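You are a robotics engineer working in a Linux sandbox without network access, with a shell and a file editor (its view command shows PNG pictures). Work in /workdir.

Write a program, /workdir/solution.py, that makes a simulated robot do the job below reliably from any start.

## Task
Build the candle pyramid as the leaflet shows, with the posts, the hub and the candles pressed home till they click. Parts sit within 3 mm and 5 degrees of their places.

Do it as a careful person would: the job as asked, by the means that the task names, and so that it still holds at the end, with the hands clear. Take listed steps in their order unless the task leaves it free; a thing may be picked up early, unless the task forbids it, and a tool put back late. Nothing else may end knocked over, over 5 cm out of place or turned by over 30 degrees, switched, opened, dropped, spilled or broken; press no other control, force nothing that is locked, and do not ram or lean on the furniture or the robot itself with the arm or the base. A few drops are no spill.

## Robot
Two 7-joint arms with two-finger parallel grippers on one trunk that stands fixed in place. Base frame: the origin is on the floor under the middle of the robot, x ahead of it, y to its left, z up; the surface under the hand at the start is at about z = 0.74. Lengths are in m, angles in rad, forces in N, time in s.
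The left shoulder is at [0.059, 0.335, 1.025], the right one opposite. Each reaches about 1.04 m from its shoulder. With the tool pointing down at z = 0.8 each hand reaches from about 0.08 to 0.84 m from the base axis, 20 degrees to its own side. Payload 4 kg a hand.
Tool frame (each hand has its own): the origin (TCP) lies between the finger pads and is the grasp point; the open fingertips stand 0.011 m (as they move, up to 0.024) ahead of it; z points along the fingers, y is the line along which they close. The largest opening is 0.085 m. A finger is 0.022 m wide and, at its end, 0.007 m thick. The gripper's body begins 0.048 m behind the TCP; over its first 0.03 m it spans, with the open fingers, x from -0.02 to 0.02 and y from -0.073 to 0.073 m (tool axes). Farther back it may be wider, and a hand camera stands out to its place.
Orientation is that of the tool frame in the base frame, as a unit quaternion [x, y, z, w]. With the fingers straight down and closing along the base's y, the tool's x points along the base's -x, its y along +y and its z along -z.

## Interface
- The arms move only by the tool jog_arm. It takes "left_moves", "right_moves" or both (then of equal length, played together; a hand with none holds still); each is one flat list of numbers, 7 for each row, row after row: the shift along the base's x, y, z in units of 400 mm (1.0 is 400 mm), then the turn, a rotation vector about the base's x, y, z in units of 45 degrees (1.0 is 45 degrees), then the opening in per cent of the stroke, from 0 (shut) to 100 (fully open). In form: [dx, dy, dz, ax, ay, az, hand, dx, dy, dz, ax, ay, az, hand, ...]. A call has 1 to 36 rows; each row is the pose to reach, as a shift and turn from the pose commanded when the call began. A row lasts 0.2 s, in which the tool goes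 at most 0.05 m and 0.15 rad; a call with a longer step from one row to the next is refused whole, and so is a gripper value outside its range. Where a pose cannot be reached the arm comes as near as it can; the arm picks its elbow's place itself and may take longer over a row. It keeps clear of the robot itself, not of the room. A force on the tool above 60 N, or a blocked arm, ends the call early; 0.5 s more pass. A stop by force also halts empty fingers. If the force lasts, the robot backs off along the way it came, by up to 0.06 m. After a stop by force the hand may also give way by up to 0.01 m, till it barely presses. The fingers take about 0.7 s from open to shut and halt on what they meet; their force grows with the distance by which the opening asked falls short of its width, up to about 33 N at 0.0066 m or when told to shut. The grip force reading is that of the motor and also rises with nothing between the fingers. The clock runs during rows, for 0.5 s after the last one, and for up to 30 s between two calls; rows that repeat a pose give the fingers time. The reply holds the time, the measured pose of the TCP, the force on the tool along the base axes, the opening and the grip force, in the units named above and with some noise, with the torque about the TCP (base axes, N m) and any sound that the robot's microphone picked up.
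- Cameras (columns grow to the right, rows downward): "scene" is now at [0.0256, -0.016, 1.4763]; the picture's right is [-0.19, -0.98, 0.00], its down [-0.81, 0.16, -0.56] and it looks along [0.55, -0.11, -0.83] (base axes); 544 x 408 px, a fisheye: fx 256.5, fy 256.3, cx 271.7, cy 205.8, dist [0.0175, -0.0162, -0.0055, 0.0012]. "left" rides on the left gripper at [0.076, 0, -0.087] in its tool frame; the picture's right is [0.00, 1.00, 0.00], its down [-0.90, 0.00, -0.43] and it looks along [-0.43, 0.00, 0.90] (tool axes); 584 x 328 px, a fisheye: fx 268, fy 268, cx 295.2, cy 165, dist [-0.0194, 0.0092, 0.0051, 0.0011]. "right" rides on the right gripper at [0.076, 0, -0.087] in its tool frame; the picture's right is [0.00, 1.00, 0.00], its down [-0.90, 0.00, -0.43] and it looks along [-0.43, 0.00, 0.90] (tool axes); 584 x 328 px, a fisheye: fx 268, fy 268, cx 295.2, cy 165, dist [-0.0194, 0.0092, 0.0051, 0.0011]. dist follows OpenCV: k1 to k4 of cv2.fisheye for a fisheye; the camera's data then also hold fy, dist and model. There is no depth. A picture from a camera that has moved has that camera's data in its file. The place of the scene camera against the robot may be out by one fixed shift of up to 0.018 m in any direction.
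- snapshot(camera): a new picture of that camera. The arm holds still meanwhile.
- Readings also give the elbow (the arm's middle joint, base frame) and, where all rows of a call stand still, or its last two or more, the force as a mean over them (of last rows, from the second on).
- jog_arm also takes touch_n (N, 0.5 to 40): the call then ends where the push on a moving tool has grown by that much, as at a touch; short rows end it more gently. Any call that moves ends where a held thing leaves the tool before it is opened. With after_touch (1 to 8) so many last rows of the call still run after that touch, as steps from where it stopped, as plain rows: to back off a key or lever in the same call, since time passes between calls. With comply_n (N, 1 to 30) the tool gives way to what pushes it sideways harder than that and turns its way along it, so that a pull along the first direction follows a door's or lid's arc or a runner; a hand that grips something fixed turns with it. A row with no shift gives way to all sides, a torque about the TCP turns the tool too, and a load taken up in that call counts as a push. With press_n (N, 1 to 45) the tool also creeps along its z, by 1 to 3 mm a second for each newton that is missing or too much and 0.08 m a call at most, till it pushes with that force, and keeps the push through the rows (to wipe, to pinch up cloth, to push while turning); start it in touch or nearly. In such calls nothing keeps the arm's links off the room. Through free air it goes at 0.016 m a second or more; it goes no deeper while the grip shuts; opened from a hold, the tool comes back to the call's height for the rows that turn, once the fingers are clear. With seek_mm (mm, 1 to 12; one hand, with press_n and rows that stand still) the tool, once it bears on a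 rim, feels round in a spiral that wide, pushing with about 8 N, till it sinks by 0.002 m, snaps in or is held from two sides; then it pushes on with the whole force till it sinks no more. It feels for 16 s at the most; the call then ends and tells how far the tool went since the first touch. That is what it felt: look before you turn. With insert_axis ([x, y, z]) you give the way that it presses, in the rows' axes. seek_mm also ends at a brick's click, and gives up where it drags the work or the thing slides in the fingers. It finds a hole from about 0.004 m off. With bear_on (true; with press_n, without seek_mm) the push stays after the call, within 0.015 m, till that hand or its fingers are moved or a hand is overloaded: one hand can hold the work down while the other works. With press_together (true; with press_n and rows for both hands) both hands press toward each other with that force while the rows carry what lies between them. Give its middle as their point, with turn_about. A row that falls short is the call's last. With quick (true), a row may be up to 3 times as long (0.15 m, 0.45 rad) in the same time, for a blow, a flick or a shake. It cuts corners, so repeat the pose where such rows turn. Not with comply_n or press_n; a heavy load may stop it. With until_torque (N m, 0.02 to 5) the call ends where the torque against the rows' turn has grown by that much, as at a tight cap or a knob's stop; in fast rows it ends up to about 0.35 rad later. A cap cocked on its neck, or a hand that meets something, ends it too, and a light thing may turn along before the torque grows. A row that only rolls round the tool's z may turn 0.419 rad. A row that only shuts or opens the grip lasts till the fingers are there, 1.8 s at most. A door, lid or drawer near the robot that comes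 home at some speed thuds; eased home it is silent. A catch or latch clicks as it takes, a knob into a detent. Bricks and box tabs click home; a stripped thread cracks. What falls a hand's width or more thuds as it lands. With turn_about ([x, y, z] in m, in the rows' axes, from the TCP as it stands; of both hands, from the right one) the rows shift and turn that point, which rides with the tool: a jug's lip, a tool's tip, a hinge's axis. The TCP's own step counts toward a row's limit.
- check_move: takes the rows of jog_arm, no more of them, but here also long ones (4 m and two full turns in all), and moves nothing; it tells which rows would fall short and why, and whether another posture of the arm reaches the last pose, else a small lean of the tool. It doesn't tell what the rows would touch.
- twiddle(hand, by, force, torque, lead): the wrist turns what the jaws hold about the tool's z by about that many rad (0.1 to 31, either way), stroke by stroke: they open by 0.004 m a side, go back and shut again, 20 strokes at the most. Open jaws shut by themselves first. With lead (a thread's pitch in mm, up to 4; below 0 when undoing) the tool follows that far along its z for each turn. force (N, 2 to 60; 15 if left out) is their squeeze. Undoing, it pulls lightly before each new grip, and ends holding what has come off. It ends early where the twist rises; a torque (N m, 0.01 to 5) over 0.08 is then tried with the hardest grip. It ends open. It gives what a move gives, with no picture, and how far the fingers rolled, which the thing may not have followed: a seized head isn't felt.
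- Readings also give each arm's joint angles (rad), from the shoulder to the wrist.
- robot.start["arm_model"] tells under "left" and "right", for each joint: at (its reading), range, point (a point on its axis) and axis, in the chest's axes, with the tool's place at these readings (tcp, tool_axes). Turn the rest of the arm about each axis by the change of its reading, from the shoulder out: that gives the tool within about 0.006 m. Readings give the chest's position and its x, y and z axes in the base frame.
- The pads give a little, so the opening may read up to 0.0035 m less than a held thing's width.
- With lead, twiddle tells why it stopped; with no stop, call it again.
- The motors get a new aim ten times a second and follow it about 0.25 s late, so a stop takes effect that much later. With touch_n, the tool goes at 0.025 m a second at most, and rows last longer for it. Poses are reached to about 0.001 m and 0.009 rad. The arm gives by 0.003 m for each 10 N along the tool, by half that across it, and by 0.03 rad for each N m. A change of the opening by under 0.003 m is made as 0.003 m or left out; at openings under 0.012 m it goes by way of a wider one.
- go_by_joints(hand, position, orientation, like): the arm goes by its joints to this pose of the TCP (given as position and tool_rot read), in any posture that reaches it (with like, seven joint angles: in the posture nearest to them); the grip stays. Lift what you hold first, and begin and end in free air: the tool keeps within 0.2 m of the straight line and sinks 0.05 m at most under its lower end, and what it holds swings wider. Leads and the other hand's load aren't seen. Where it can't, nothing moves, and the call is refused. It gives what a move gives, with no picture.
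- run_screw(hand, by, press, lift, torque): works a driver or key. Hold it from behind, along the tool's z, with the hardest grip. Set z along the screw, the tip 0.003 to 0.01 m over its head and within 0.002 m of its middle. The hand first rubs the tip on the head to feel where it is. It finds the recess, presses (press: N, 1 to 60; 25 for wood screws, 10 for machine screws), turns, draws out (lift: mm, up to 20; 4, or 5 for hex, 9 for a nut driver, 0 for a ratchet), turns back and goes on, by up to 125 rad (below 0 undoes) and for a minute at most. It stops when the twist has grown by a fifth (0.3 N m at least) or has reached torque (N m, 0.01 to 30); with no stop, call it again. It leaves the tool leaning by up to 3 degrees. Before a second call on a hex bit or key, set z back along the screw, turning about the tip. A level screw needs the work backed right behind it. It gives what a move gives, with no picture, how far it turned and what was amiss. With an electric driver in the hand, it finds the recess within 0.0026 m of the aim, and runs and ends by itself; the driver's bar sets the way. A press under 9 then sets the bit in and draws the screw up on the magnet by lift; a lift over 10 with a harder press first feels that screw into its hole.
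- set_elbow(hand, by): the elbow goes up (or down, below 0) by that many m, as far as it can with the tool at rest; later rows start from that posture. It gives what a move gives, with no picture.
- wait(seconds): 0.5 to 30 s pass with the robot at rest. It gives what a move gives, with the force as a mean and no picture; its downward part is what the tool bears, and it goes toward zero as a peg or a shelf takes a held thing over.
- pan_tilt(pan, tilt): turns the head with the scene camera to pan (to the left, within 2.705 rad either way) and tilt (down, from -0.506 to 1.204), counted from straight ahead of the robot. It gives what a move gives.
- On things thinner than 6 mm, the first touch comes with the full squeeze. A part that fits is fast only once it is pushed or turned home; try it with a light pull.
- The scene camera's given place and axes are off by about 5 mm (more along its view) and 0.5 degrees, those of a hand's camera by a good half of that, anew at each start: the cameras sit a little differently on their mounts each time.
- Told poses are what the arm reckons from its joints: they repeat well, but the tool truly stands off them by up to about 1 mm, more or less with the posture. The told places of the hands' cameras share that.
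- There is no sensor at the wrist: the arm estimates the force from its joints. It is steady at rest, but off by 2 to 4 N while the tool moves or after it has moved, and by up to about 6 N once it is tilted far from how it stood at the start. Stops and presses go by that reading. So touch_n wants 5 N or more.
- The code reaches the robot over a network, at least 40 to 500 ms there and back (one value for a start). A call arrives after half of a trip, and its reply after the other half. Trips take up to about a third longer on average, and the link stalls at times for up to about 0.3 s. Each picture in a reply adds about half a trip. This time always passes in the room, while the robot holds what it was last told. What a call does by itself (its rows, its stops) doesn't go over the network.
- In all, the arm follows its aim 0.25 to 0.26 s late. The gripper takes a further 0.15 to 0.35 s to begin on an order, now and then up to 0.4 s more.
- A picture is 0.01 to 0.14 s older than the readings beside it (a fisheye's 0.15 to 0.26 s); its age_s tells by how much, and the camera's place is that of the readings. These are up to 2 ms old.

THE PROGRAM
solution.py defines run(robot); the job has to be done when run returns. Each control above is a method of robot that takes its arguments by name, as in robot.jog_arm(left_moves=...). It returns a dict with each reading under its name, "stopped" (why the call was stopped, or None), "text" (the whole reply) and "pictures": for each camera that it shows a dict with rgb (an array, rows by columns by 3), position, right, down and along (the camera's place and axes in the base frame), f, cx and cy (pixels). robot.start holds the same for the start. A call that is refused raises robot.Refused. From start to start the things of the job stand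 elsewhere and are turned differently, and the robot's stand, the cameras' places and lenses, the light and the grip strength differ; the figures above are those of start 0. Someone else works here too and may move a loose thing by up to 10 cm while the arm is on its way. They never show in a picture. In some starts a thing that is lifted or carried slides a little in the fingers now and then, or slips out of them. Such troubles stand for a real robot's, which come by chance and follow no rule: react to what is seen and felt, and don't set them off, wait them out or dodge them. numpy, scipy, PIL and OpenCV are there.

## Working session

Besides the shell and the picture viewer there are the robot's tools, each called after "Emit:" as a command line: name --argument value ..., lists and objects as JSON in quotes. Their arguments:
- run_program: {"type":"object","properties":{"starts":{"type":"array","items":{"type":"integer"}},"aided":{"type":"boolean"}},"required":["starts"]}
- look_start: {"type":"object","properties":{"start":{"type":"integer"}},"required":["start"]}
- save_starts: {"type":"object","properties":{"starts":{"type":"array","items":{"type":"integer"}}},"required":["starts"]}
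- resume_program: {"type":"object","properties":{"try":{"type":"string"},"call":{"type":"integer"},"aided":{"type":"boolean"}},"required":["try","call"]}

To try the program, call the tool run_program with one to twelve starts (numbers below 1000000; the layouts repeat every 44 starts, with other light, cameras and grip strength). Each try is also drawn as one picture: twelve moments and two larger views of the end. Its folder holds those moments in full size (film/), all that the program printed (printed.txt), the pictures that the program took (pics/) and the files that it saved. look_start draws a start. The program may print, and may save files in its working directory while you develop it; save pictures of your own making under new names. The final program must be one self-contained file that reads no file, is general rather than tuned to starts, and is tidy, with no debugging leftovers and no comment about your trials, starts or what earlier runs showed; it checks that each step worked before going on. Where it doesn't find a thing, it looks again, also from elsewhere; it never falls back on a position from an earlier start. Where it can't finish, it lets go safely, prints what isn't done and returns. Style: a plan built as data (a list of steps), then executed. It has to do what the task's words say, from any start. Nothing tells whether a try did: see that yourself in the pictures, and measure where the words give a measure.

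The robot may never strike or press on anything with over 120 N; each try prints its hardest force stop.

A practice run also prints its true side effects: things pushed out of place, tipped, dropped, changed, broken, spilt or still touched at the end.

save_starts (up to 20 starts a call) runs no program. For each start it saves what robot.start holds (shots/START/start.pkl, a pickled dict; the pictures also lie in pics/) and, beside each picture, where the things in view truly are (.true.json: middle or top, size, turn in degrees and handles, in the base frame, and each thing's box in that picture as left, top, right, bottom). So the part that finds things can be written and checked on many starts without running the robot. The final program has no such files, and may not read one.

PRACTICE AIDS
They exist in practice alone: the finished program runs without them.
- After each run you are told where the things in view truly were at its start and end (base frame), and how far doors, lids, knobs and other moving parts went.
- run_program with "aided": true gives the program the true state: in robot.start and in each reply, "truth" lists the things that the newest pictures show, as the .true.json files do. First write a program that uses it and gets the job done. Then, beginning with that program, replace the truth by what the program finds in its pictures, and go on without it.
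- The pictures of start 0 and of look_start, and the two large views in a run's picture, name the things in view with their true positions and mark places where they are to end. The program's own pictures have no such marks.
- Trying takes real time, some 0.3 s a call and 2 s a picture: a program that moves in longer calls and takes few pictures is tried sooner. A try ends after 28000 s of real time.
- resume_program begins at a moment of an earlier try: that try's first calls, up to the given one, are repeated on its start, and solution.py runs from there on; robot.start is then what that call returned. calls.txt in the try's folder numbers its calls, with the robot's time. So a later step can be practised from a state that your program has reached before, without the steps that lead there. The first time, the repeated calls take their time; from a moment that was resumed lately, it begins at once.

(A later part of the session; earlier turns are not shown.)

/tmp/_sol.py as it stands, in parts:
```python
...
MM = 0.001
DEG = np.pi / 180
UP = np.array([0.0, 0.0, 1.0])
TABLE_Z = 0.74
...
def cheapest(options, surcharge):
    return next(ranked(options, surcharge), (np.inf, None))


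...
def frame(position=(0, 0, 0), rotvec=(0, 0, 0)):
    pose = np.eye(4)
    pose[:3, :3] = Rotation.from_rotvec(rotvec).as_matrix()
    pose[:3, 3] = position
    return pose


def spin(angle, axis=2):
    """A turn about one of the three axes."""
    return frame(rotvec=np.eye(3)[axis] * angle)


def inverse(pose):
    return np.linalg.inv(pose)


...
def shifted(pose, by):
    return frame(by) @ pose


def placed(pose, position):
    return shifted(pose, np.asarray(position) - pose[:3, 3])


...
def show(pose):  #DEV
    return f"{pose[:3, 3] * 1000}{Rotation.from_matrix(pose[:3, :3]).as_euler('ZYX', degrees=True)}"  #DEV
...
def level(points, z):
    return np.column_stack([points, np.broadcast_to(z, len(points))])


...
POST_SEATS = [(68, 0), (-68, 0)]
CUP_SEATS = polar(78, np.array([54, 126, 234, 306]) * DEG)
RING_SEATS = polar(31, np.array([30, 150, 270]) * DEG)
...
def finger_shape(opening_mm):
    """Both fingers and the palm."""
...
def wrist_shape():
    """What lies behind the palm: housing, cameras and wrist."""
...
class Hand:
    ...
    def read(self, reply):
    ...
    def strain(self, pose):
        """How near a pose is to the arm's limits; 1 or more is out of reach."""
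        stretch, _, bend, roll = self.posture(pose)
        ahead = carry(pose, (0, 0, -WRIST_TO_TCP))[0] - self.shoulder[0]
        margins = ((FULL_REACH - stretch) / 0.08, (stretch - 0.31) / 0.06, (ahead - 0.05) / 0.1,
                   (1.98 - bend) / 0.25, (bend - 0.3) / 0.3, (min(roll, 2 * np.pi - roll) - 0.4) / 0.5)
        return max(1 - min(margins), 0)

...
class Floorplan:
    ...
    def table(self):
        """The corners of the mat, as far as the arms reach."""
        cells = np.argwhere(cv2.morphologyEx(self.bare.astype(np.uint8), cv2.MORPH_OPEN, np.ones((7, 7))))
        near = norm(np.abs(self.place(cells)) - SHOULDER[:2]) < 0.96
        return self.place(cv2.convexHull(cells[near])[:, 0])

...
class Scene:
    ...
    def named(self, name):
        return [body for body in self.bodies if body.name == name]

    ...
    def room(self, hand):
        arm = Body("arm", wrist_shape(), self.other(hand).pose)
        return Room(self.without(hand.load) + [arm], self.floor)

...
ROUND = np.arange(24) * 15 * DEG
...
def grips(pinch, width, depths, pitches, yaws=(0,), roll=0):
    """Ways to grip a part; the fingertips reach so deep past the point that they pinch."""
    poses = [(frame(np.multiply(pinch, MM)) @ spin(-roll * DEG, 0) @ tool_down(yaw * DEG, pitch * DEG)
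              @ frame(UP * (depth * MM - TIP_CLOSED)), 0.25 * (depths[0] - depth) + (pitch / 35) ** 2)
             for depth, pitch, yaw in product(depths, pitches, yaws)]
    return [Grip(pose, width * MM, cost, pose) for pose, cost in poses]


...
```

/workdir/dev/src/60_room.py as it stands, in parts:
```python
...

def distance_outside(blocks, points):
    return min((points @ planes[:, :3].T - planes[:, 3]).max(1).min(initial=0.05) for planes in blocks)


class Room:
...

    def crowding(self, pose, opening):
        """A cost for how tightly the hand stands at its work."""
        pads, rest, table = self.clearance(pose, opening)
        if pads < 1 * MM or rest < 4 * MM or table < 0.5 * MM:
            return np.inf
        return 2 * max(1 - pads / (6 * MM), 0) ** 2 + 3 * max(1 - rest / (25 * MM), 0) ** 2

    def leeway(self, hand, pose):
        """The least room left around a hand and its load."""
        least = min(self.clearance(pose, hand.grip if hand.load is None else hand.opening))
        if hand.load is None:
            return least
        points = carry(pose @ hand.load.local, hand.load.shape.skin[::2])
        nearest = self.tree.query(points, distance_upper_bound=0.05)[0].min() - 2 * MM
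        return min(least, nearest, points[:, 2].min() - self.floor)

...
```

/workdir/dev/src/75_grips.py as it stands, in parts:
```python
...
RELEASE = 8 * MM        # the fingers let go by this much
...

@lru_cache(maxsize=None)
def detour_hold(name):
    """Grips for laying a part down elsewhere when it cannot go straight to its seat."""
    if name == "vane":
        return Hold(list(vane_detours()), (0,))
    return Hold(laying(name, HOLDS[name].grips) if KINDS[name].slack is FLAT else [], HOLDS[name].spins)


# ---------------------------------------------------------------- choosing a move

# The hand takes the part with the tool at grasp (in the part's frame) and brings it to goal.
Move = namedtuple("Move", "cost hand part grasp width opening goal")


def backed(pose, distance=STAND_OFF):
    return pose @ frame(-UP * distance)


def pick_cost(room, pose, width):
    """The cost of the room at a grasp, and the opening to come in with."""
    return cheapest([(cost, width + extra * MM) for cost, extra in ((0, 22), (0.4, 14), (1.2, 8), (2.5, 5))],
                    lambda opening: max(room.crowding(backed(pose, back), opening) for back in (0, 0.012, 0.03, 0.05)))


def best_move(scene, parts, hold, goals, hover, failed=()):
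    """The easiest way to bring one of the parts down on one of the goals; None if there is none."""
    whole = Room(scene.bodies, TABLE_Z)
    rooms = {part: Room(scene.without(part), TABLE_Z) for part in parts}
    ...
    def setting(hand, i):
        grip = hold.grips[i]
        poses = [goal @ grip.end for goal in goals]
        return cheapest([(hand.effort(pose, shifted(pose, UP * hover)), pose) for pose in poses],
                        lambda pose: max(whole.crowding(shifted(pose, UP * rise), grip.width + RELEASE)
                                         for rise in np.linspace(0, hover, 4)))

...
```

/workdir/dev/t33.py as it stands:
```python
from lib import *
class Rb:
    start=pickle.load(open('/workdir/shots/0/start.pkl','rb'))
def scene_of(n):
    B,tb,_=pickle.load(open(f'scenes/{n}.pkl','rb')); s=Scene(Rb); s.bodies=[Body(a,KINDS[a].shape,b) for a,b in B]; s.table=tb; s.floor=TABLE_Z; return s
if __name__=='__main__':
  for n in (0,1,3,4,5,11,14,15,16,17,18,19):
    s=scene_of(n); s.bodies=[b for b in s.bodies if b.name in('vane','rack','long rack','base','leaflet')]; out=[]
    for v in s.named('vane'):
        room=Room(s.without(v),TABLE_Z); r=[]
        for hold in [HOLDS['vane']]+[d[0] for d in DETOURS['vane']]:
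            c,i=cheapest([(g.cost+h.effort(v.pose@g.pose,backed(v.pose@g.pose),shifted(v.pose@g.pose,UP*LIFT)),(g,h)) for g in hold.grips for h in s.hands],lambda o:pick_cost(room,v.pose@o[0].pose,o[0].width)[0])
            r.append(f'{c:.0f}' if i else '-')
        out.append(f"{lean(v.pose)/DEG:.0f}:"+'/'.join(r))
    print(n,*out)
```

```bash
cd /workdir/dev; export OMP_NUM_THREADS=1; python3 - <<'EOF'
s=open('src/60_room.py').read()
a=s.index('def distance_outside'); b=s.index('    def crowding')
s=s[:a]+'''@lru_cache(maxsize=None)
def hand_hull(opening_mm):
    """The planes of the hand's blocks, ten to a block and the two pads first, and its corners."""
    fingers, wrist = finger_shape(opening_mm), wrist_shape()
    blocks = fingers.blocks[0:4:2] + fingers.blocks[1:4:2] + fingers.blocks[4:] + wrist.blocks
    planes = np.vstack([np.resize(planes, (10, 4)) for planes in blocks]) * (1, 1, 1, -1)
    return planes.astype(np.float32), np.vstack([fingers.corners, wrist.corners])


class Room:
    """The things that a hand has to keep clear of."""

    def __init__(self, bodies, floor):
        points = np.vstack([body.points() for body in bodies])
        self.columns = np.ascontiguousarray(level(points, 1).T, np.float32)
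        self.tree = cKDTree(points)
        self.floor = floor

    def clearance(self, pose, opening):
        """The room left at the finger pads, at the rest of the hand, and above the table."""
        planes, corners = hand_hull(round(opening / MM))
        local = inverse(pose).astype(np.float32) @ self.columns
        near = local[:, (np.abs(local[0] - 0.01) < 0.115) & (np.abs(local[1]) < 0.1) & (local[2] < 0.05) & (local[2] > -0.39)]
        gaps = (planes @ near).reshape(len(planes) // 10, 10, -1).max(1).min(1, initial=0.05)
        return gaps[:2].min(), gaps[2:].min(), (corners @ pose[2, :3]).min() + pose[2, 3] - self.floor

'''+s[b:]
open('src/60_room.py','w').write(s)
s=open('src/75_grips.py').read()
s=s.replace('''    return cheapest([(cost, width + extra * MM) for cost, extra in ((0, 22), (0.4, 14), (1.2, 8), (2.5, 5))],
                    lambda opening: max(room.crowding(backed(pose, back), opening) for back in (0, 0.012, 0.03, 0.05)))''','''    if not np.isfinite(room.crowding(pose, width + 5 * MM)):
        return np.inf, None
    return cheapest([(cost, width + extra * MM) for cost, extra in ((0, 22), (0.4, 14), (1.2, 8), (2.5, 5))],
                    lambda opening: room.worst([backed(pose, back) for back in (0, 0.012, 0.03, 0.05)], opening))''')
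s=s.replace('''                        lambda pose: max(whole.crowding(shifted(pose, UP * rise), grip.width + RELEASE)
                                         for rise in np.linspace(0, hover, 4)))''','''                        lambda pose: whole.worst([shifted(pose, UP * hover * k / 3) for k in range(4)], grip.width + RELEASE))''')
open('src/75_grips.py','w').write(s)
s=open('src/60_room.py').read()
s=s.replace('''    def leeway(''','''    def worst(self, poses, opening):
        cost = 0
        for pose in poses:
            cost = max(cost, self.crowding(pose, opening)) if np.isfinite(cost) else cost
        return cost

    def leeway(''')
open('src/60_room.py','w').write(s)
EOF
(timeout 560 python3 sim.py 0 1 3 4 5 11 > /tmp/a1 2>&1 & timeout 560 python3 sim.py 14 15 16 17 18 19 > /tmp/a2 2>&1; wait); cat /tmp/a1 /tmp/a2
```

```text
0 sp3l tr3l tr4r sn6r TURN1 sn3r po2l po4r be3r ca2l ca2l ca7l ca8r hu2r va2r va2r va2r va2r va3r va3r va5r va5r va- TURN1 va7r va7r va- DETOUR4 va- DETOUR4 va4r | t=1232 calls=448 pics=134 cpu=92
1 sp3l tr3l tr3l sn3r po1l po2l be2l ca2l ca2l ca3l ca7r hu2l va2l va2l va2r va2r va3r va3r va4r va4r va5r va5r va- DETOUR2 va- DETOUR2 va4l | t=1158 calls=420 pics=128 cpu=77
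3 sp3l tr3l tr4l sn10r TURN1 sn5l po2l po4l be2r ca2l ca2l ca6r ca7r hu2r va2r va2r va2r va2r va3r va3r va3r va3r va4r va4r va9r va9r | t=1186 calls=425 pics=127 cpu=62
4 sp3l tr3l tr3l sn3r po1l po1l be2l ca2l ca2l ca3l ca3l hu1l va2l va2l va2r va2r va2r va2r va2l va2l va7r TURN1 va4r va4r va7r va7r | t=1132 calls=414 pics=127 cpu=70
Not finished: the candle is not in place
5 sp3l tr3r tr3l sn- TURN1 sn3r po3l po4r be2r ca2l ca2r ca8r ca- ca- ca- ca- ca- ca- ca- ca- ca- ca- ca- ca- | t=833 calls=282 pics=98 cpu=42
Not finished: the candle is not in place
11 sp2l tr3l tr4l sn- TURN3 sn4l po2l po4l be4l ca2l ca2l ca- ca- ca- ca- ca- ca- ca- ca- ca- ca- ca- ca- | t=705 calls=245 pics=93 cpu=27
14 sp4l tr3l tr4l sn6r po3l po7l be3r ca2l ca3l ca4r ca4r hu3r va3r va3r va4r va4r va6r TURN1 va3r va3r va6r va6r va9r TURN1 va6r va6r va- DETOUR2 va- DETOUR2 va5l | t=1255 calls=461 pics=134 cpu=124
15 sp8l tr3l tr5l sn- TURN2 sn4r po2l po6l be4l ca2l ca3l ca4l ca5r hu3l va3r va3r va6r va6r va- DETOUR3 va- DETOUR3 va8r TURN2 va6r va- DETOUR3 va- DETOUR3 va8r va- DETOUR3 va- DETOUR3 va8l va- DETOUR5 va- DETOUR5 va- TURN5 va7r | t=1463 calls=524 pics=149 cpu=75
16 sp1l tr3l tr3l sn4l po1l po1l be2r ca2l ca2l ca2l ca3l hu1l va2r va2r va2r va2r va3r va3r va6r va6r va- TURN1 va9l va9l va- DETOUR3 va- DETOUR3 va2l | t=1126 calls=418 pics=131 cpu=70
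Not finished: the candle is not in place
17 sp3l tr4l tr6l sn- TURN4 sn3l po2l po4l be5l ca2l ca2l ca- ca- ca- ca- ca- ca- ca- ca- ca- ca- ca- ca- | t=736 calls=253 pics=93 cpu=72
Not finished: the candle is not in place
18 sp4l tr3r tr5r sn- TURN2 sn3r po3l po4r be4r ca2l ca2r ca- ca- ca- ca- ca- ca- ca- ca- ca- ca- ca- ca- | t=768 calls=258 pics=93 cpu=35
19 sp2r tr3r tr4l sn3r po2l po3r be3r ca2l ca2r ca2r ca2l hu1r va2r va2r va2r va2r va2r va2r va3r va3r va3r va3r va5r va5r | t=1062 calls=397 pics=124 cpu=50
```

```bash
cd /workdir/dev; export OMP_NUM_THREADS=1; cat > t35.py <<'EOF'
from t33 import *
def built(n):
    s=scene_of(n); base=s.named('base')[0]; at=lambda x,y,z:base.pose@frame(np.array([x,y,z])*MM)
    s.named('spindle')[0].pose=at(0,0,8); s.named('beam')[0].pose=at(0,0,159)
    for p,xy in zip(s.named('post'),POST_SEATS): p.pose=at(*xy,11)
    for p,xy in zip(s.named('tree')+s.named('snowman'),RING_SEATS): p.pose=at(*xy,34)
    return s,[at(*xy,24) for xy in CUP_SEATS]
if __name__=='__main__':
  for n in (5,11,17,18,0):
    s,cups=built(n); room=Room(s.bodies,TABLE_Z)
    print(n,'candles',[(c.pose[:2,3]*1000).round().tolist() for c in s.named('candle')][:2],'leaflet',show(s.named('leaflet')[0].pose))
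    for cup in sorted(cups,key=lambda c:-c[0,3])[:2]:
        for h in s.hands:
            out=[]
            for pitch in (-45,-30,-15,0,10,20,30,40,50,60):
                g=grips((0,0,58),13.8,[14],[pitch])[0]; r=[]
                for a in range(0,360,5):
                    p=placed(spin(a*DEG),cup[:3,3])@g.pose; st=max(h.strain(p),h.strain(shifted(p,UP*.034)))
                    if st<1: r.append((min(min(room.clearance(shifted(p,UP*z),.022)[:2]) for z in (0,.012,.024,.034))*1000,a,st))
                pk=min(h.strain(c.pose@spin(a)@g.pose) for c in s.named('candle') for a in ROUND)
                if r and max(r)[0]>-3: out.append(f"p{pitch}:{max(r)[0]:.0f}mm@{max(r)[1]}/{max(r)[2]:.1f}"+('' if pk<1 else '(nopick)'))
            print('  ',(cup[:2,3]*1000).round(),h.side,*out)
EOF
python3 t35.py
```

```text
5 candles [[539.0, 241.0], [544.0, 196.0]] leaflet [ 809.06 -223.71  740.73][ 3.6   0.31 -0.09]
   [695. -97.] left p60:0mm@260/0.9
   [695. -97.] right p-30:2mm@290/0.9 p-15:-1mm@300/1.0 p0:7mm@185/0.8 p10:1mm@130/1.0 p20:-1mm@115/0.9 p30:2mm@110/0.9 p40:-1mm@110/1.0
   [ 685. -188.] left
   [ 685. -188.] right p-45:10mm@290/0.9 p-30:9mm@300/1.0 p-15:1mm@320/0.9 p0:7mm@150/0.3 p10:16mm@185/1.0 p20:9mm@130/1.0 p30:9mm@120/1.0 p40:7mm@110/0.8 p50:8mm@105/0.8 p60:11mm@105/0.9
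11 candles [[516.0, 302.0], [511.0, 434.0]] leaflet [796.97  43.75 741.12][0.1  0.45 0.08]
   [709. -33.] left
   [709. -33.] right p-45:-1mm@280/0.8 p40:-2mm@100/0.8 p50:1mm@100/0.8 p60:3mm@100/0.8
   [708.  59.] left p-45:3mm@75/1.0 p-30:-3mm@75/0.9 p30:-3mm@255/0.9 p40:2mm@255/0.9 p50:5mm@255/1.0 p60:4mm@260/0.8
   [708.  59.] right
17 candles [[603.0, 266.0], [601.0, 310.0]] leaflet [ 849.2  -118.99  741.87][4.03 0.72 0.58]
   [719.  68.] left p-45:-2mm@80/0.8 p40:-3mm@260/0.8 p50:1mm@260/0.9 p60:3mm@260/0.9
   [719.  68.] right
   [718. -24.] left
   [718. -24.] right p-45:-1mm@280/0.9 p40:-2mm@100/0.9 p50:2mm@100/0.9 p60:4mm@100/0.9
18 candles [[577.0, 258.0], [571.0, 216.0]] leaflet [ 815.82 -181.01  741.12][-0.62  0.45 -0.16]
   [718. -98.] left p50:-2mm@265/0.9 p60:1mm@265/0.8
   [718. -98.] right
   [ 718. -190.] left
   [ 718. -190.] right p-45:-1mm@280/0.9 p0:7mm@155/0.7 p40:-2mm@100/0.8 p50:2mm@100/0.9 p60:1mm@95/0.8
0 candles [[489.0, 219.0], [491.0, 263.0]] leaflet [ 751.83 -177.58  742.08][-1.23  0.82 -0.39]
   [ 667. -149.] left
   [ 667. -149.] right p-45:3mm@295/0.9 p-30:3mm@305/0.9 p-15:1mm@330/0.9 p0:7mm@170/0.2 p10:16mm@195/0.9 p20:7mm@140/1.0 p30:3mm@125/0.9 p40:5mm@120/1.0 p50:6mm@115/1.0 p60:4mm@110/0.9
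   [654. -58.] left p-45:10mm@70/0.8 p-30:4mm@70/0.8 p20:-1mm@250/0.9 p30:4mm@250/0.8 p40:8mm@250/0.8 p50:11mm@250/0.8 p60:14mm@250/0.9
   [654. -58.] right p-30:2mm@305/0.9 p-15:5mm@325/1.0 p0:7mm@210/0.5 p10:15mm@165/1.0 p20:3mm@135/1.0 p30:2mm@125/0.9 p40:-3mm@120/0.9
```

```bash
cd /workdir/dev && wc -l src/*.py && cat src/10_frames.py src/15_dev.py src/20_shapes.py src/25_parts.py src/26_kinds.py src/27_gripper.py
```

```text
  111 src/10_frames.py
   33 src/15_dev.py
  158 src/20_shapes.py
   92 src/25_parts.py
   31 src/26_kinds.py
   31 src/27_gripper.py
   57 src/29_colours.py
   52 src/30_view.py
  162 src/40_fit.py
  137 src/50_hand.py
   86 src/60_room.py
  176 src/65_find.py
  160 src/70_scene.py
  156 src/75_grips.py
  250 src/80_work.py
   94 src/90_plan.py
 1786 total
"""Builds the candle pyramid of the leaflet with two arms and their hand cameras.

Every part is found by its colours, measured by fitting its outline to the
pictures, measured again in the fingers, set or pressed into its place and
then checked.  Lengths are in metres, except where shapes are drawn (mm).
"""
import copy
import heapq
from collections import namedtuple
from functools import lru_cache
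from itertools import islice, product

import cv2
import numpy as np
from scipy.spatial import cKDTree
from scipy.spatial.transform import Rotation

MM = 0.001
DEG = np.pi / 180
UP = np.array([0.0, 0.0, 1.0])
TABLE_Z = 0.74


class Trouble(Exception):
    """A step did not go as it should."""


def ranked(options, surcharge):
    """Yields (cost, item) options by their cost with a surcharge, which is worked out only where it matters."""
    options = list(options)
    heap = sorted((cost, False, i) for i, (cost, _) in enumerate(options))
    while heap and np.isfinite(heap[0][0]):
        cost, final, i = heapq.heappop(heap)
        if final:
            yield cost, options[i][1]
        else:
            heapq.heappush(heap, (cost + surcharge(options[i][1]), True, i))


def cheapest(options, surcharge):
    return next(ranked(options, surcharge), (np.inf, None))


# ---------------------------------------------------------------- frames

def frame(position=(0, 0, 0), rotvec=(0, 0, 0)):
    pose = np.eye(4)
    pose[:3, :3] = Rotation.from_rotvec(rotvec).as_matrix()
    pose[:3, 3] = position
    return pose


def spin(angle, axis=2):
    """A turn about one of the three axes."""
    return frame(rotvec=np.eye(3)[axis] * angle)


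def inverse(pose):
    return np.linalg.inv(pose)


def carry(pose, points):
    return np.asarray(points) @ pose[:3, :3].T + pose[:3, 3]


def shifted(pose, by):
    return frame(by) @ pose


def placed(pose, position):
    return shifted(pose, np.asarray(position) - pose[:3, 3])


def turn_between(start, end):
    return Rotation.from_matrix(end[:3, :3] @ start[:3, :3].T).as_rotvec()


def gap(one, other):
    """The distance and the angle between two poses."""
    return norm(one[:3, 3] - other[:3, 3]), norm(turn_between(one, other))


def heading(pose):
    return np.arctan2(pose[1, 0], pose[0, 0])


def lean(pose):
    return np.arccos(np.clip(pose[2, 2], -1, 1))


def wrap(angle, period=2 * np.pi):
    return (angle + period / 2) % period - period / 2


def norm(vectors):
    return np.linalg.norm(vectors, axis=-1)


def unit(vectors):
    return vectors / (norm(vectors)[..., None] + 1e-12)


def polar(radius, angle):
    return np.stack([radius * np.cos(angle), radius * np.sin(angle)], -1)


def tool_down(yaw, pitch=0.0):
    """Fingers down.  The camera looks toward yaw; pitch swings the fingertips that way."""
    return spin(yaw) @ spin(np.pi - pitch, 1)


import pickle, time  #DEV
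np.set_printoptions(suppress=True, linewidth=200, precision=1)  #DEV
DEV = dict(views=[], truth=None, time=0, scene=None, out=open('notes.txt', 'w') if __name__ != 'lib' else None)  #DEV
def note(*a):  #DEV
    print(f"[{DEV['time']:.0f}]", *[f"{x:.2f}" if isinstance(x, (float, np.floating)) else x for x in a], file=DEV["out"], flush=True)  #DEV
def show(pose):  #DEV
    return f"{pose[:3, 3] * 1000}{Rotation.from_matrix(pose[:3, :3]).as_euler('ZYX', degrees=True)}"  #DEV
def diff(a, b):  #DEV
    return f"{(b[:3, 3] - a[:3, 3]) * 1000}{turn_between(a, b) / DEG}"  #DEV
def dev_move(hand, poses, options, reply):  #DEV
    DEV["time"] = reply["time"]  #DEV
    extra = [l for l in reply["text"].split("\n") if not l.startswith(("left_", "right_", "chest", "head", "time", "truth", "stopped"))]  #DEV
    note("   mv", hand.side[0], len(poses), hand.pose[:3, 3] * 1000, "err", diff(poses[-1], hand.pose), "w", hand.opening * 1000, "F", hand.force, options or "", (reply["stopped"] or "")[:75], *[e[:300] for e in extra if "joints allow" not in e])  #DEV
def dev_view(view, picture):  #DEV
    view.index = len(DEV["views"])  #DEV
    DEV["views"].append(dict(picture, hand=view.hand.side, tool=view.hand.pose, opening=view.hand.opening, truth=DEV["truth"], tag="", rgb=cv2.imencode(".png", picture["rgb"])[1]))  #DEV
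    dev_state()  #DEV
def dev_state(tag=None):  #DEV
    v = DEV["views"][-1]  #DEV
    v["tag"] = tag or v["tag"]  #DEV
    scene = DEV["scene"]  #DEV
    if scene:  #DEV
        v["bodies"] = [(b.name, b.pose) for b in scene.bodies]  #DEV
        v["mount"] = [h.mount_error for h in scene.hands if h.side == v["hand"]][0]  #DEV
def dev_save():  #DEV
    pickle.dump(DEV["views"], open("log.pkl", "wb"))  #DEV
def report(tag, b, before):  #DEV
    note(tag, b.name, diff(before, b.pose), "sup", b.support, b.contrast, b.seen); dev_state(tag + " " + b.name)  #DEV
def dev_truth(part):  #DEV
    some = [t for t in DEV["truth"] or [] if part.name in t["name"]]  #DEV
    if some:  #DEV
        t = min(some, key=lambda t: norm(t["centre"] - part.middle))  #DEV
        note("TRUTH", part.name, (t["centre"] - part.middle) * 1000, "yaw", t["yaw"], round(heading(part.pose) / DEG), "tilt", t["tilt"], lean(part.pose) / DEG)  #DEV
# ---------------------------------------------------------------- shapes

MAT, PALE, BROWN, BRASS, RED, GREEN, WHITE, BLACK, HOLE = range(9)


def circle(radius, at=(0, 0), step=2.0):
    count = int(np.clip(2 * np.pi * radius / step, 16, 160))
    return polar(radius, np.arange(count) * 2 * np.pi / count) + at


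def rectangle(x0, x1, y0, y1):
    return np.array([(x0, y0), (x1, y0), (x1, y1), (x0, y1)], float)


def between(a, b, step):
    """Points spread evenly over a line, without its ends."""
    count = max(1, int(round(norm(b - a) / step)))
    return a + (b - a) * ((np.arange(count) + 0.5) / count)[:, None]


def level(points, z):
    return np.column_stack([points, np.broadcast_to(z, len(points))])


class Shape:
    """A rigid thing, drawn in millimetres from turned profiles and prisms."""

    def __init__(self, step=2.0):
        self.step = step
        self.edges = np.zeros((0, 17))   # point, tangent, two face normals, way out, colour, is a hole
        self.flanks = np.zeros((0, 7))   # axis x, y; radius, z; normal r, z; colour
        self.cones = np.zeros((0, 6))    # axis x, y; z0, z1; r0, r1
        self.blocks = []                 # planes of convex blocks
        self.corners = np.zeros((0, 3))  # their corners
        self.skin = np.zeros((0, 3))     # points all over its surface
        self.tones = np.zeros(0, int)    # their colours
        self.middle, self.radius = np.zeros(3), 0.0

    def _edge(self, points, tangent, one, other, colour, out=None):
        way = unit(one + other) if out is None else out
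        columns = (points * MM, tangent, one, other, way, [colour, out is not None])
        rows = np.hstack([np.broadcast_to(c, (len(points), np.shape(c)[-1])) for c in columns])
        self.edges = np.vstack([self.edges, rows])

    def _cover(self, points, colour):
        skin, tones = np.vstack([self.skin, points * MM]), np.append(self.tones, [colour] * len(points))
        keep = np.unique(np.rint(skin / (4 * MM)), axis=0, return_index=True)[1]
        self.skin, self.tones = skin[keep], tones[keep]
        self.middle, self.radius = (skin.min(0) + skin.max(0)) / 2, norm(np.ptp(skin, axis=0)) / 2

    def turned(self, profile, colour, at=(0, 0), under=True):
        """A solid of revolution; profile holds (radius, z) from the foot upward."""
        outline = np.array([(0, profile[0][1])] + list(profile) + [(0, profile[-1][1])], float)
        ways = unit(np.diff(outline, axis=0))
        normals = ways[:, ::-1] * (1, -1)
        for i, (radius, z) in enumerate(outline[1:-1]):
            bend = ways[i, 0] * ways[i + 1, 1] - ways[i, 1] * ways[i + 1, 0]
            if bend > 0.05 and radius > 1 and (under or i):
                ring = circle(radius, step=self.step)
                out = level(unit(ring), 0)
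                one, other = (out * n[0] + UP * n[1] for n in normals[i:i + 2])
                self._edge(level(ring + at, z), np.cross(UP, out), one, other, colour)
        for a, b, normal in zip(outline[:-1], outline[1:], normals):
            if b[1] > a[1]:
                self.cones = np.vstack([self.cones, np.array([*at, a[1], b[1], a[0], b[0]]) * MM])
                rows = [[*np.multiply([*at, *p], MM), *normal, colour] for p in between(a, b, self.step)]
                self.flanks = np.vstack([self.flanks, rows])
            for radius, z in np.vstack([a, between(a, b, 6)]):
                self._cover(level(circle(radius, at, 6), z), colour)
        return self

    def ball(self, radius, z, colour, span=70):
        angles = np.linspace(-span, span, 11) * DEG
        return self.turned(polar(radius, angles) + (0, z), colour)

    def prism(self, outline, z0, z1, colour, pose=np.eye(4), foot=None):
        """A convex outline (anticlockwise) raised from z0 to z1; foot is another outline at z0."""
        low = carry(pose, level(outline if foot is None else foot, z0))
        high = carry(pose, level(outline, z1))
        axis = pose[:3, 2]
        sides = unit(np.cross(np.roll(low, -1, 0) - low, high - low))
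        for i, side in enumerate(sides):
            j = (i + 1) % len(low)
            for a, b, other in ((low[i], low[j], -axis), (high[i], high[j], axis), (low[j], high[j], sides[j])):
                self._edge(between(a, b, self.step), unit(b - a), side, other, colour)
            spacing = 2.5 * self.step
            pairs = zip(between(low[i], low[j], spacing), between(high[i], high[j], spacing))
            self._cover(np.vstack([np.vstack([a, between(a, b, spacing), b, between(b, high.mean(0), spacing)])
                                   for a, b in pairs] + [low[i], high[i]]), colour)
        normals = np.vstack([sides, -axis, axis])
        through = np.vstack([low, low[0], high[0]]) * MM
        self.blocks.append(level(normals, (normals * through).sum(1)))
        self.corners = np.vstack([self.corners, low * MM, high * MM])
        return self

    def hole(self, outline, z, colour=HOLE):
        """The mouth of a hole in a level face."""
        for a, b in zip(outline, np.roll(outline, -1, 0)):
            way = np.append(unit(b - a), 0)
            self._edge(level(between(a, b, 1.5), z), way, UP, UP, colour, np.cross(way, UP))
        return self

    def outline(self, eye):
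        """The edges that face the eye: point, tangent, way out, colour, and whether it is a boundary."""
        e = self.edges
        sight = unit(eye - e[:, :3])
        one, other = (sight * e[:, 6:9]).sum(1), (sight * e[:, 9:12]).sum(1)
        front, back = np.maximum(one, other), np.minimum(one, other)
        is_hole = e[:, 16] > 0
        sharp = (e[:, 6:9] * e[:, 9:12]).sum(1) < 0.5
        keep = np.where(is_hole, front > 0.25, (front > 0) & ((back <= 0) | (sharp & (back > 0.2))))
        lift = np.where(is_hole[:, None], e[:, 6:9], e[:, 12:15])
        parts = [np.column_stack([e[:, :6], e[:, 12:16], is_hole | (back <= 0), lift])[keep]]
        f = self.flanks
        flat = eye[:2] - f[:, :2]
        cosine = (f[:, 2] - f[:, 5] / f[:, 4] * (eye[2] - f[:, 3])) / (norm(flat) + 1e-9)
        keep = np.abs(cosine) < 0.95
        f, flat, cosine = f[keep], flat[keep], cosine[keep]
        for side in (1, -1):
            out = level(polar(1.0, np.arctan2(flat[:, 1], flat[:, 0]) + side * np.arccos(cosine)), 0)
            point = level(f[:, :2], f[:, 3]) + out * f[:, 2:3]
            normal = out * f[:, 4:5] + UP * f[:, 5:6]
            tangent = UP * f[:, 4:5] - out * f[:, 5:6]
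            parts.append(np.column_stack([point, tangent, normal, f[:, 6], np.ones(len(f)), normal]))
        return np.vstack(parts)

    def may_hide(self, points, eye):
        """Which lines from the eye to the points come near this shape (both in its own frame)."""
        rays, middle = points - eye, self.middle - eye
        t = np.clip(rays @ middle / (rays * rays).sum(-1), 0, 1)
        return norm(rays * t[..., None] - middle) < self.radius + 2 * MM

    def hides(self, points, eye):
        """Which of the points this shape hides from the eye."""
        hidden = np.zeros(len(points), bool)
        ray = eye - points
        for planes in self.blocks:
            height = points @ planes[:, :3].T - planes[:, 3]
            rate = ray @ planes[:, :3].T
            t = -height / np.where(np.abs(rate) < 1e-9, 1e-9, rate)
            enter = np.where(rate < 0, t, 0).max(1).clip(0)
            hidden |= enter < np.where(rate >= 0, t, 1).min(1).clip(None, 1)
        if len(self.cones):
            x, y, z0, z1, r0, r1 = self.cones.T
            rise = np.where(np.abs(ray[:, 2:]) < 1e-9, 1e-9, ray[:, 2:])
            ta, tb = (z0 - points[:, 2:]) / rise, (z1 - points[:, 2:]) / rise
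            first, last = np.minimum(ta, tb).clip(0), np.maximum(ta, tb).clip(None, 1)
            slope = (r1 - r0) / (z1 - z0)
            px, py, pr = points[:, :1] - x, points[:, 1:2] - y, r0 + slope * (points[:, 2:] - z0)
            a = ray[:, :1] ** 2 + ray[:, 1:2] ** 2 - (slope * rise) ** 2
            b = px * ray[:, :1] + py * ray[:, 1:2] - pr * slope * rise
            c = px ** 2 + py ** 2 - pr ** 2
            nearest = np.clip(-b / np.maximum(a, 1e-12), first, last)
            inside = np.min([(a * t + 2 * b) * t + c for t in (first, last, nearest)], 0) < 0
            hidden |= (inside & (first < last)).any(1)
        return hidden


# ---------------------------------------------------------------- the kit

POST_SEATS = [(68, 0), (-68, 0)]
CUP_SEATS = polar(78, np.array([54, 126, 234, 306]) * DEG)
RING_SEATS = polar(31, np.array([30, 150, 270]) * DEG)
VANE_RADIUS = 28
BASE_TOP = 24
STAGE_TOP = 26
HUB_TOP = 18.2


def base_shape():
    shape = Shape(4).turned([(100, 0), (100, 16.5), (98.3, 20.5), (95.5, 23), (92, BASE_TOP)], BROWN)
    shape.step = 2
    shape.hole(circle(3.9), BASE_TOP)
    for at in POST_SEATS:
        shape.hole(circle(5.1, at), BASE_TOP)
    for at in CUP_SEATS:
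        shape.turned([(14.5, BASE_TOP), (14.5, 26.5), (10.6, 26.5), (10.6, 37.5)], BRASS, at, under=False)
        shape.hole(circle(7.3, at), 37.5)
    return shape


def spindle_shape():
    shape = Shape().turned([(1.5, 0), (3.5, 3), (3.5, 20)], BRASS)
    shape.turned([(46.7, 20), (46.7, STAGE_TOP)], PALE)
    shape.turned([(6.5, STAGE_TOP), (6.5, 120), (3.8, 124.5)], PALE, under=False)
    shape.turned([(3.8, 124.5), (3.8, 190.5), (2.8, 191), (2.8, 198.5), (1, 203)], BRASS, under=False)
    for at in RING_SEATS:
        shape.turned([(13.8, STAGE_TOP), (13.8, 32)], PALE, at, under=False).hole(circle(10.7, at), 32, PALE)
    return shape


def snowman_shape():
    shape = Shape().turned([(8.5, 0), (10, 2), (10, 8)], PALE)
    shape.ball(11.5, 17.7, WHITE).ball(9, 34.2, WHITE).ball(7, 47.4, WHITE, 55)
    shape.turned([(6.6, 41), (6.6, 44)], RED)
    return shape.turned([(8.3, 52.7), (8.3, 54.2), (4.9, 54.2), (4.9, 63)], BLACK)


def tree_shape():
    shape = Shape().turned([(8.5, 0), (10, 2), (10, 8)], PALE)
    tiers = [(12, 8.2), (5.7, 21.2), (10.4, 21.2), (5, 34), (8.2, 34), (4.3, 47), (6.2, 47), (0.5, 60.4)]
    return shape.turned(tiers, GREEN)


def post_shape():
    return Shape().turned([(3.5, 0), (5, 1.5), (5, 13), (10, 13), (10, 29), (6.8, 36), (9.4, 52), (7.2, 126.5),
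                           (10, 132.5), (10, 148.2), (4, 148.2), (4, 161), (1.5, 165)], PALE)


def beam_shape():
    shape = Shape(3).prism(rectangle(-85, 85, -13, 13), 0, 12, BROWN)
    for at in POST_SEATS + [(0, 0)]:
        shape.hole(circle(4.6, at), 12)
    return shape


def candle_shape():
    return Shape().turned([(5.3, 0), (6.9, 2), (6.9, 65.3), (1.8, 74)], RED)


def hub_shape():
    shape = Shape().turned([(37.6, 0), (37.6, HUB_TOP)], BROWN)
    shape.turned([(7.6, HUB_TOP), (7.6, 33), (1, 36)], BRASS, under=False)
    mouth = level(rectangle(VANE_RADIUS - 3.6, VANE_RADIUS + 3.6, -3.6, 3.6), 0)
    for k in range(6):
        shape.hole(carry(spin(k * 60 * DEG), mouth)[:, :2], HUB_TOP)
    return shape


def vane_shape():
    """Its origin is where the peg leaves the root block; the blade points along x."""
    shape = Shape(1.5).prism(rectangle(-5.8, 28, -5.9, 5.9), 0, 11.8, PALE)
    square = rectangle(-3.4, 3.4, -3.4, 3.4)
    shape.prism(square, -11.7, 0, PALE).prism(square, -13.7, -11.7, PALE, foot=square * 0.65)
    half = [(24.7, 9.3), (81.4, 20.5), (84.6, 19.1), (87.4, 16.3), (88.4, 12.8)]
    blade = np.array([(x, -y) for x, y in half] + half[::-1])
    return shape.prism(blade, -1, 1, PALE, frame((0, 0, 5.8), (30.3 * DEG, 0, 0)))


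def rack_shape(length, width, height=18):
    return Shape(3).prism(rectangle(-length / 2, length / 2, -width / 2, width / 2), 0, height, PALE)


def leaflet_shape():
    """A folded card; its origin is the middle of its front foot, and it leans back along x."""
    sheet = rectangle(0, 1, -215, 215)
    shape = Shape(6).prism(sheet, 0, 308, WHITE, spin(28 * DEG, 1))
    return shape.prism(sheet, 0, 308, WHITE, frame((289, 0, 0), (0, -28 * DEG, 0)))


# ---------------------------------------------------------------- how things lie

Rest = namedtuple("Rest", "pose yaws")
Kind = namedtuple("Kind", "shape count slack rests falls", defaults=[[]])
# How far a thing may be off a first guess: sideways, in height (both mm) and in tilt (degrees).
FLAT, RACKED, TUMBLED, PROPPED = (5, 0.3, 0.2), (5, 2, 0.7), (6, 3, 6), (30, 0.1, 0.2)


def rest(z=0, pitch=0, roll=0, every=360, period=360):
    """A way to lie on the mat, and the headings to try it in."""
    return Rest(frame(UP * z * MM) @ spin(pitch * DEG, 1) @ spin(roll * DEG, 0), np.arange(0, period, every) * DEG)


KINDS = {
    "leaflet": Kind(leaflet_shape(), 1, PROPPED, [Rest(np.eye(4), np.arange(-50, 51, 5) * DEG)]),
    "base": Kind(base_shape(), 1, FLAT, [rest(every=8, period=180)]),
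    "long rack": Kind(rack_shape(250, 70, 18), 1, FLAT, [rest(every=5, period=180)]),
    "rack": Kind(rack_shape(170, 48, 21), 3, FLAT, [rest(every=6, period=180)]),
    "beam": Kind(beam_shape(), 1, FLAT, [rest(every=6, period=180)]),
    "hub": Kind(hub_shape(), 1, FLAT, [rest()]),
    "spindle": Kind(spindle_shape(), 1, RACKED, [rest(2)]),
    "post": Kind(post_shape(), 2, RACKED, [rest(5)]),
    "candle": Kind(candle_shape(), 4, RACKED, [rest(4)]),
    "snowman": Kind(snowman_shape(), 1, FLAT, [rest()]),
    "tree": Kind(tree_shape(), 2, FLAT, [rest()]),
    "vane": Kind(vane_shape(), 6, TUMBLED, [rest(13, 11, -30, 10), rest(22, 0, 0, 10), rest(13.5, 2, 2, 10),
                                            rest(6.3, -5.6, -77, 10), rest(12.8, 0, 167, 10)],
                 [rest(12, 0, 128.5, 10), rest(6.7, -8, 90, 10)]),
}


# ---------------------------------------------------------------- the gripper, in its tool frame

FULL_OPENING = 0.085
TIP_CLOSED = 24 * MM


@lru_cache(maxsize=None)
def finger_shape(opening_mm):
    """Both fingers and the palm."""
    gap_side = opening_mm / 2
    tip = np.sqrt(57.15 ** 2 - (gap_side - 4.9) ** 2) - 33
    pad = np.array([(0, 0), (0, -38), (14, -38), (14, -9), (7.5, 0)]) + (gap_side, tip)
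    links = np.array([(gap_side + 1, tip - 37), (6, -75), (72, -88), (gap_side + 36, tip - 44)])
    across = frame(rotvec=np.ones(3) * 120 * DEG / np.sqrt(3))
    shape = Shape(50)
    for side in (across, spin(np.pi) @ across):
        shape.prism(pad, -11, 11, BLACK, side).prism(links, -19, 19, BLACK, side)
    return shape.prism(np.array([(-22, -48), (-40, -70), (-40, -90), (40, -90), (40, -70), (22, -48)]),
                       -20, 20, BLACK, across)


@lru_cache(maxsize=None)
def wrist_shape():
    """What lies behind the palm: housing, cameras and wrist."""
    octagon = polar(1.08, (np.arange(8) + 0.5) * 45 * DEG)
    shape = Shape(50).prism(octagon * 39, -150, -80, BLACK).prism(octagon * 50, -360, -150, BLACK)
    shape.prism(rectangle(30, 100, -17, 17), -122, -80, BLACK)
    shape.prism(rectangle(-60, -30, -24, 24), -128, -86, BLACK)
    return shape.prism(rectangle(-75, 75, -48, 48), -186, -148, BLACK)
```

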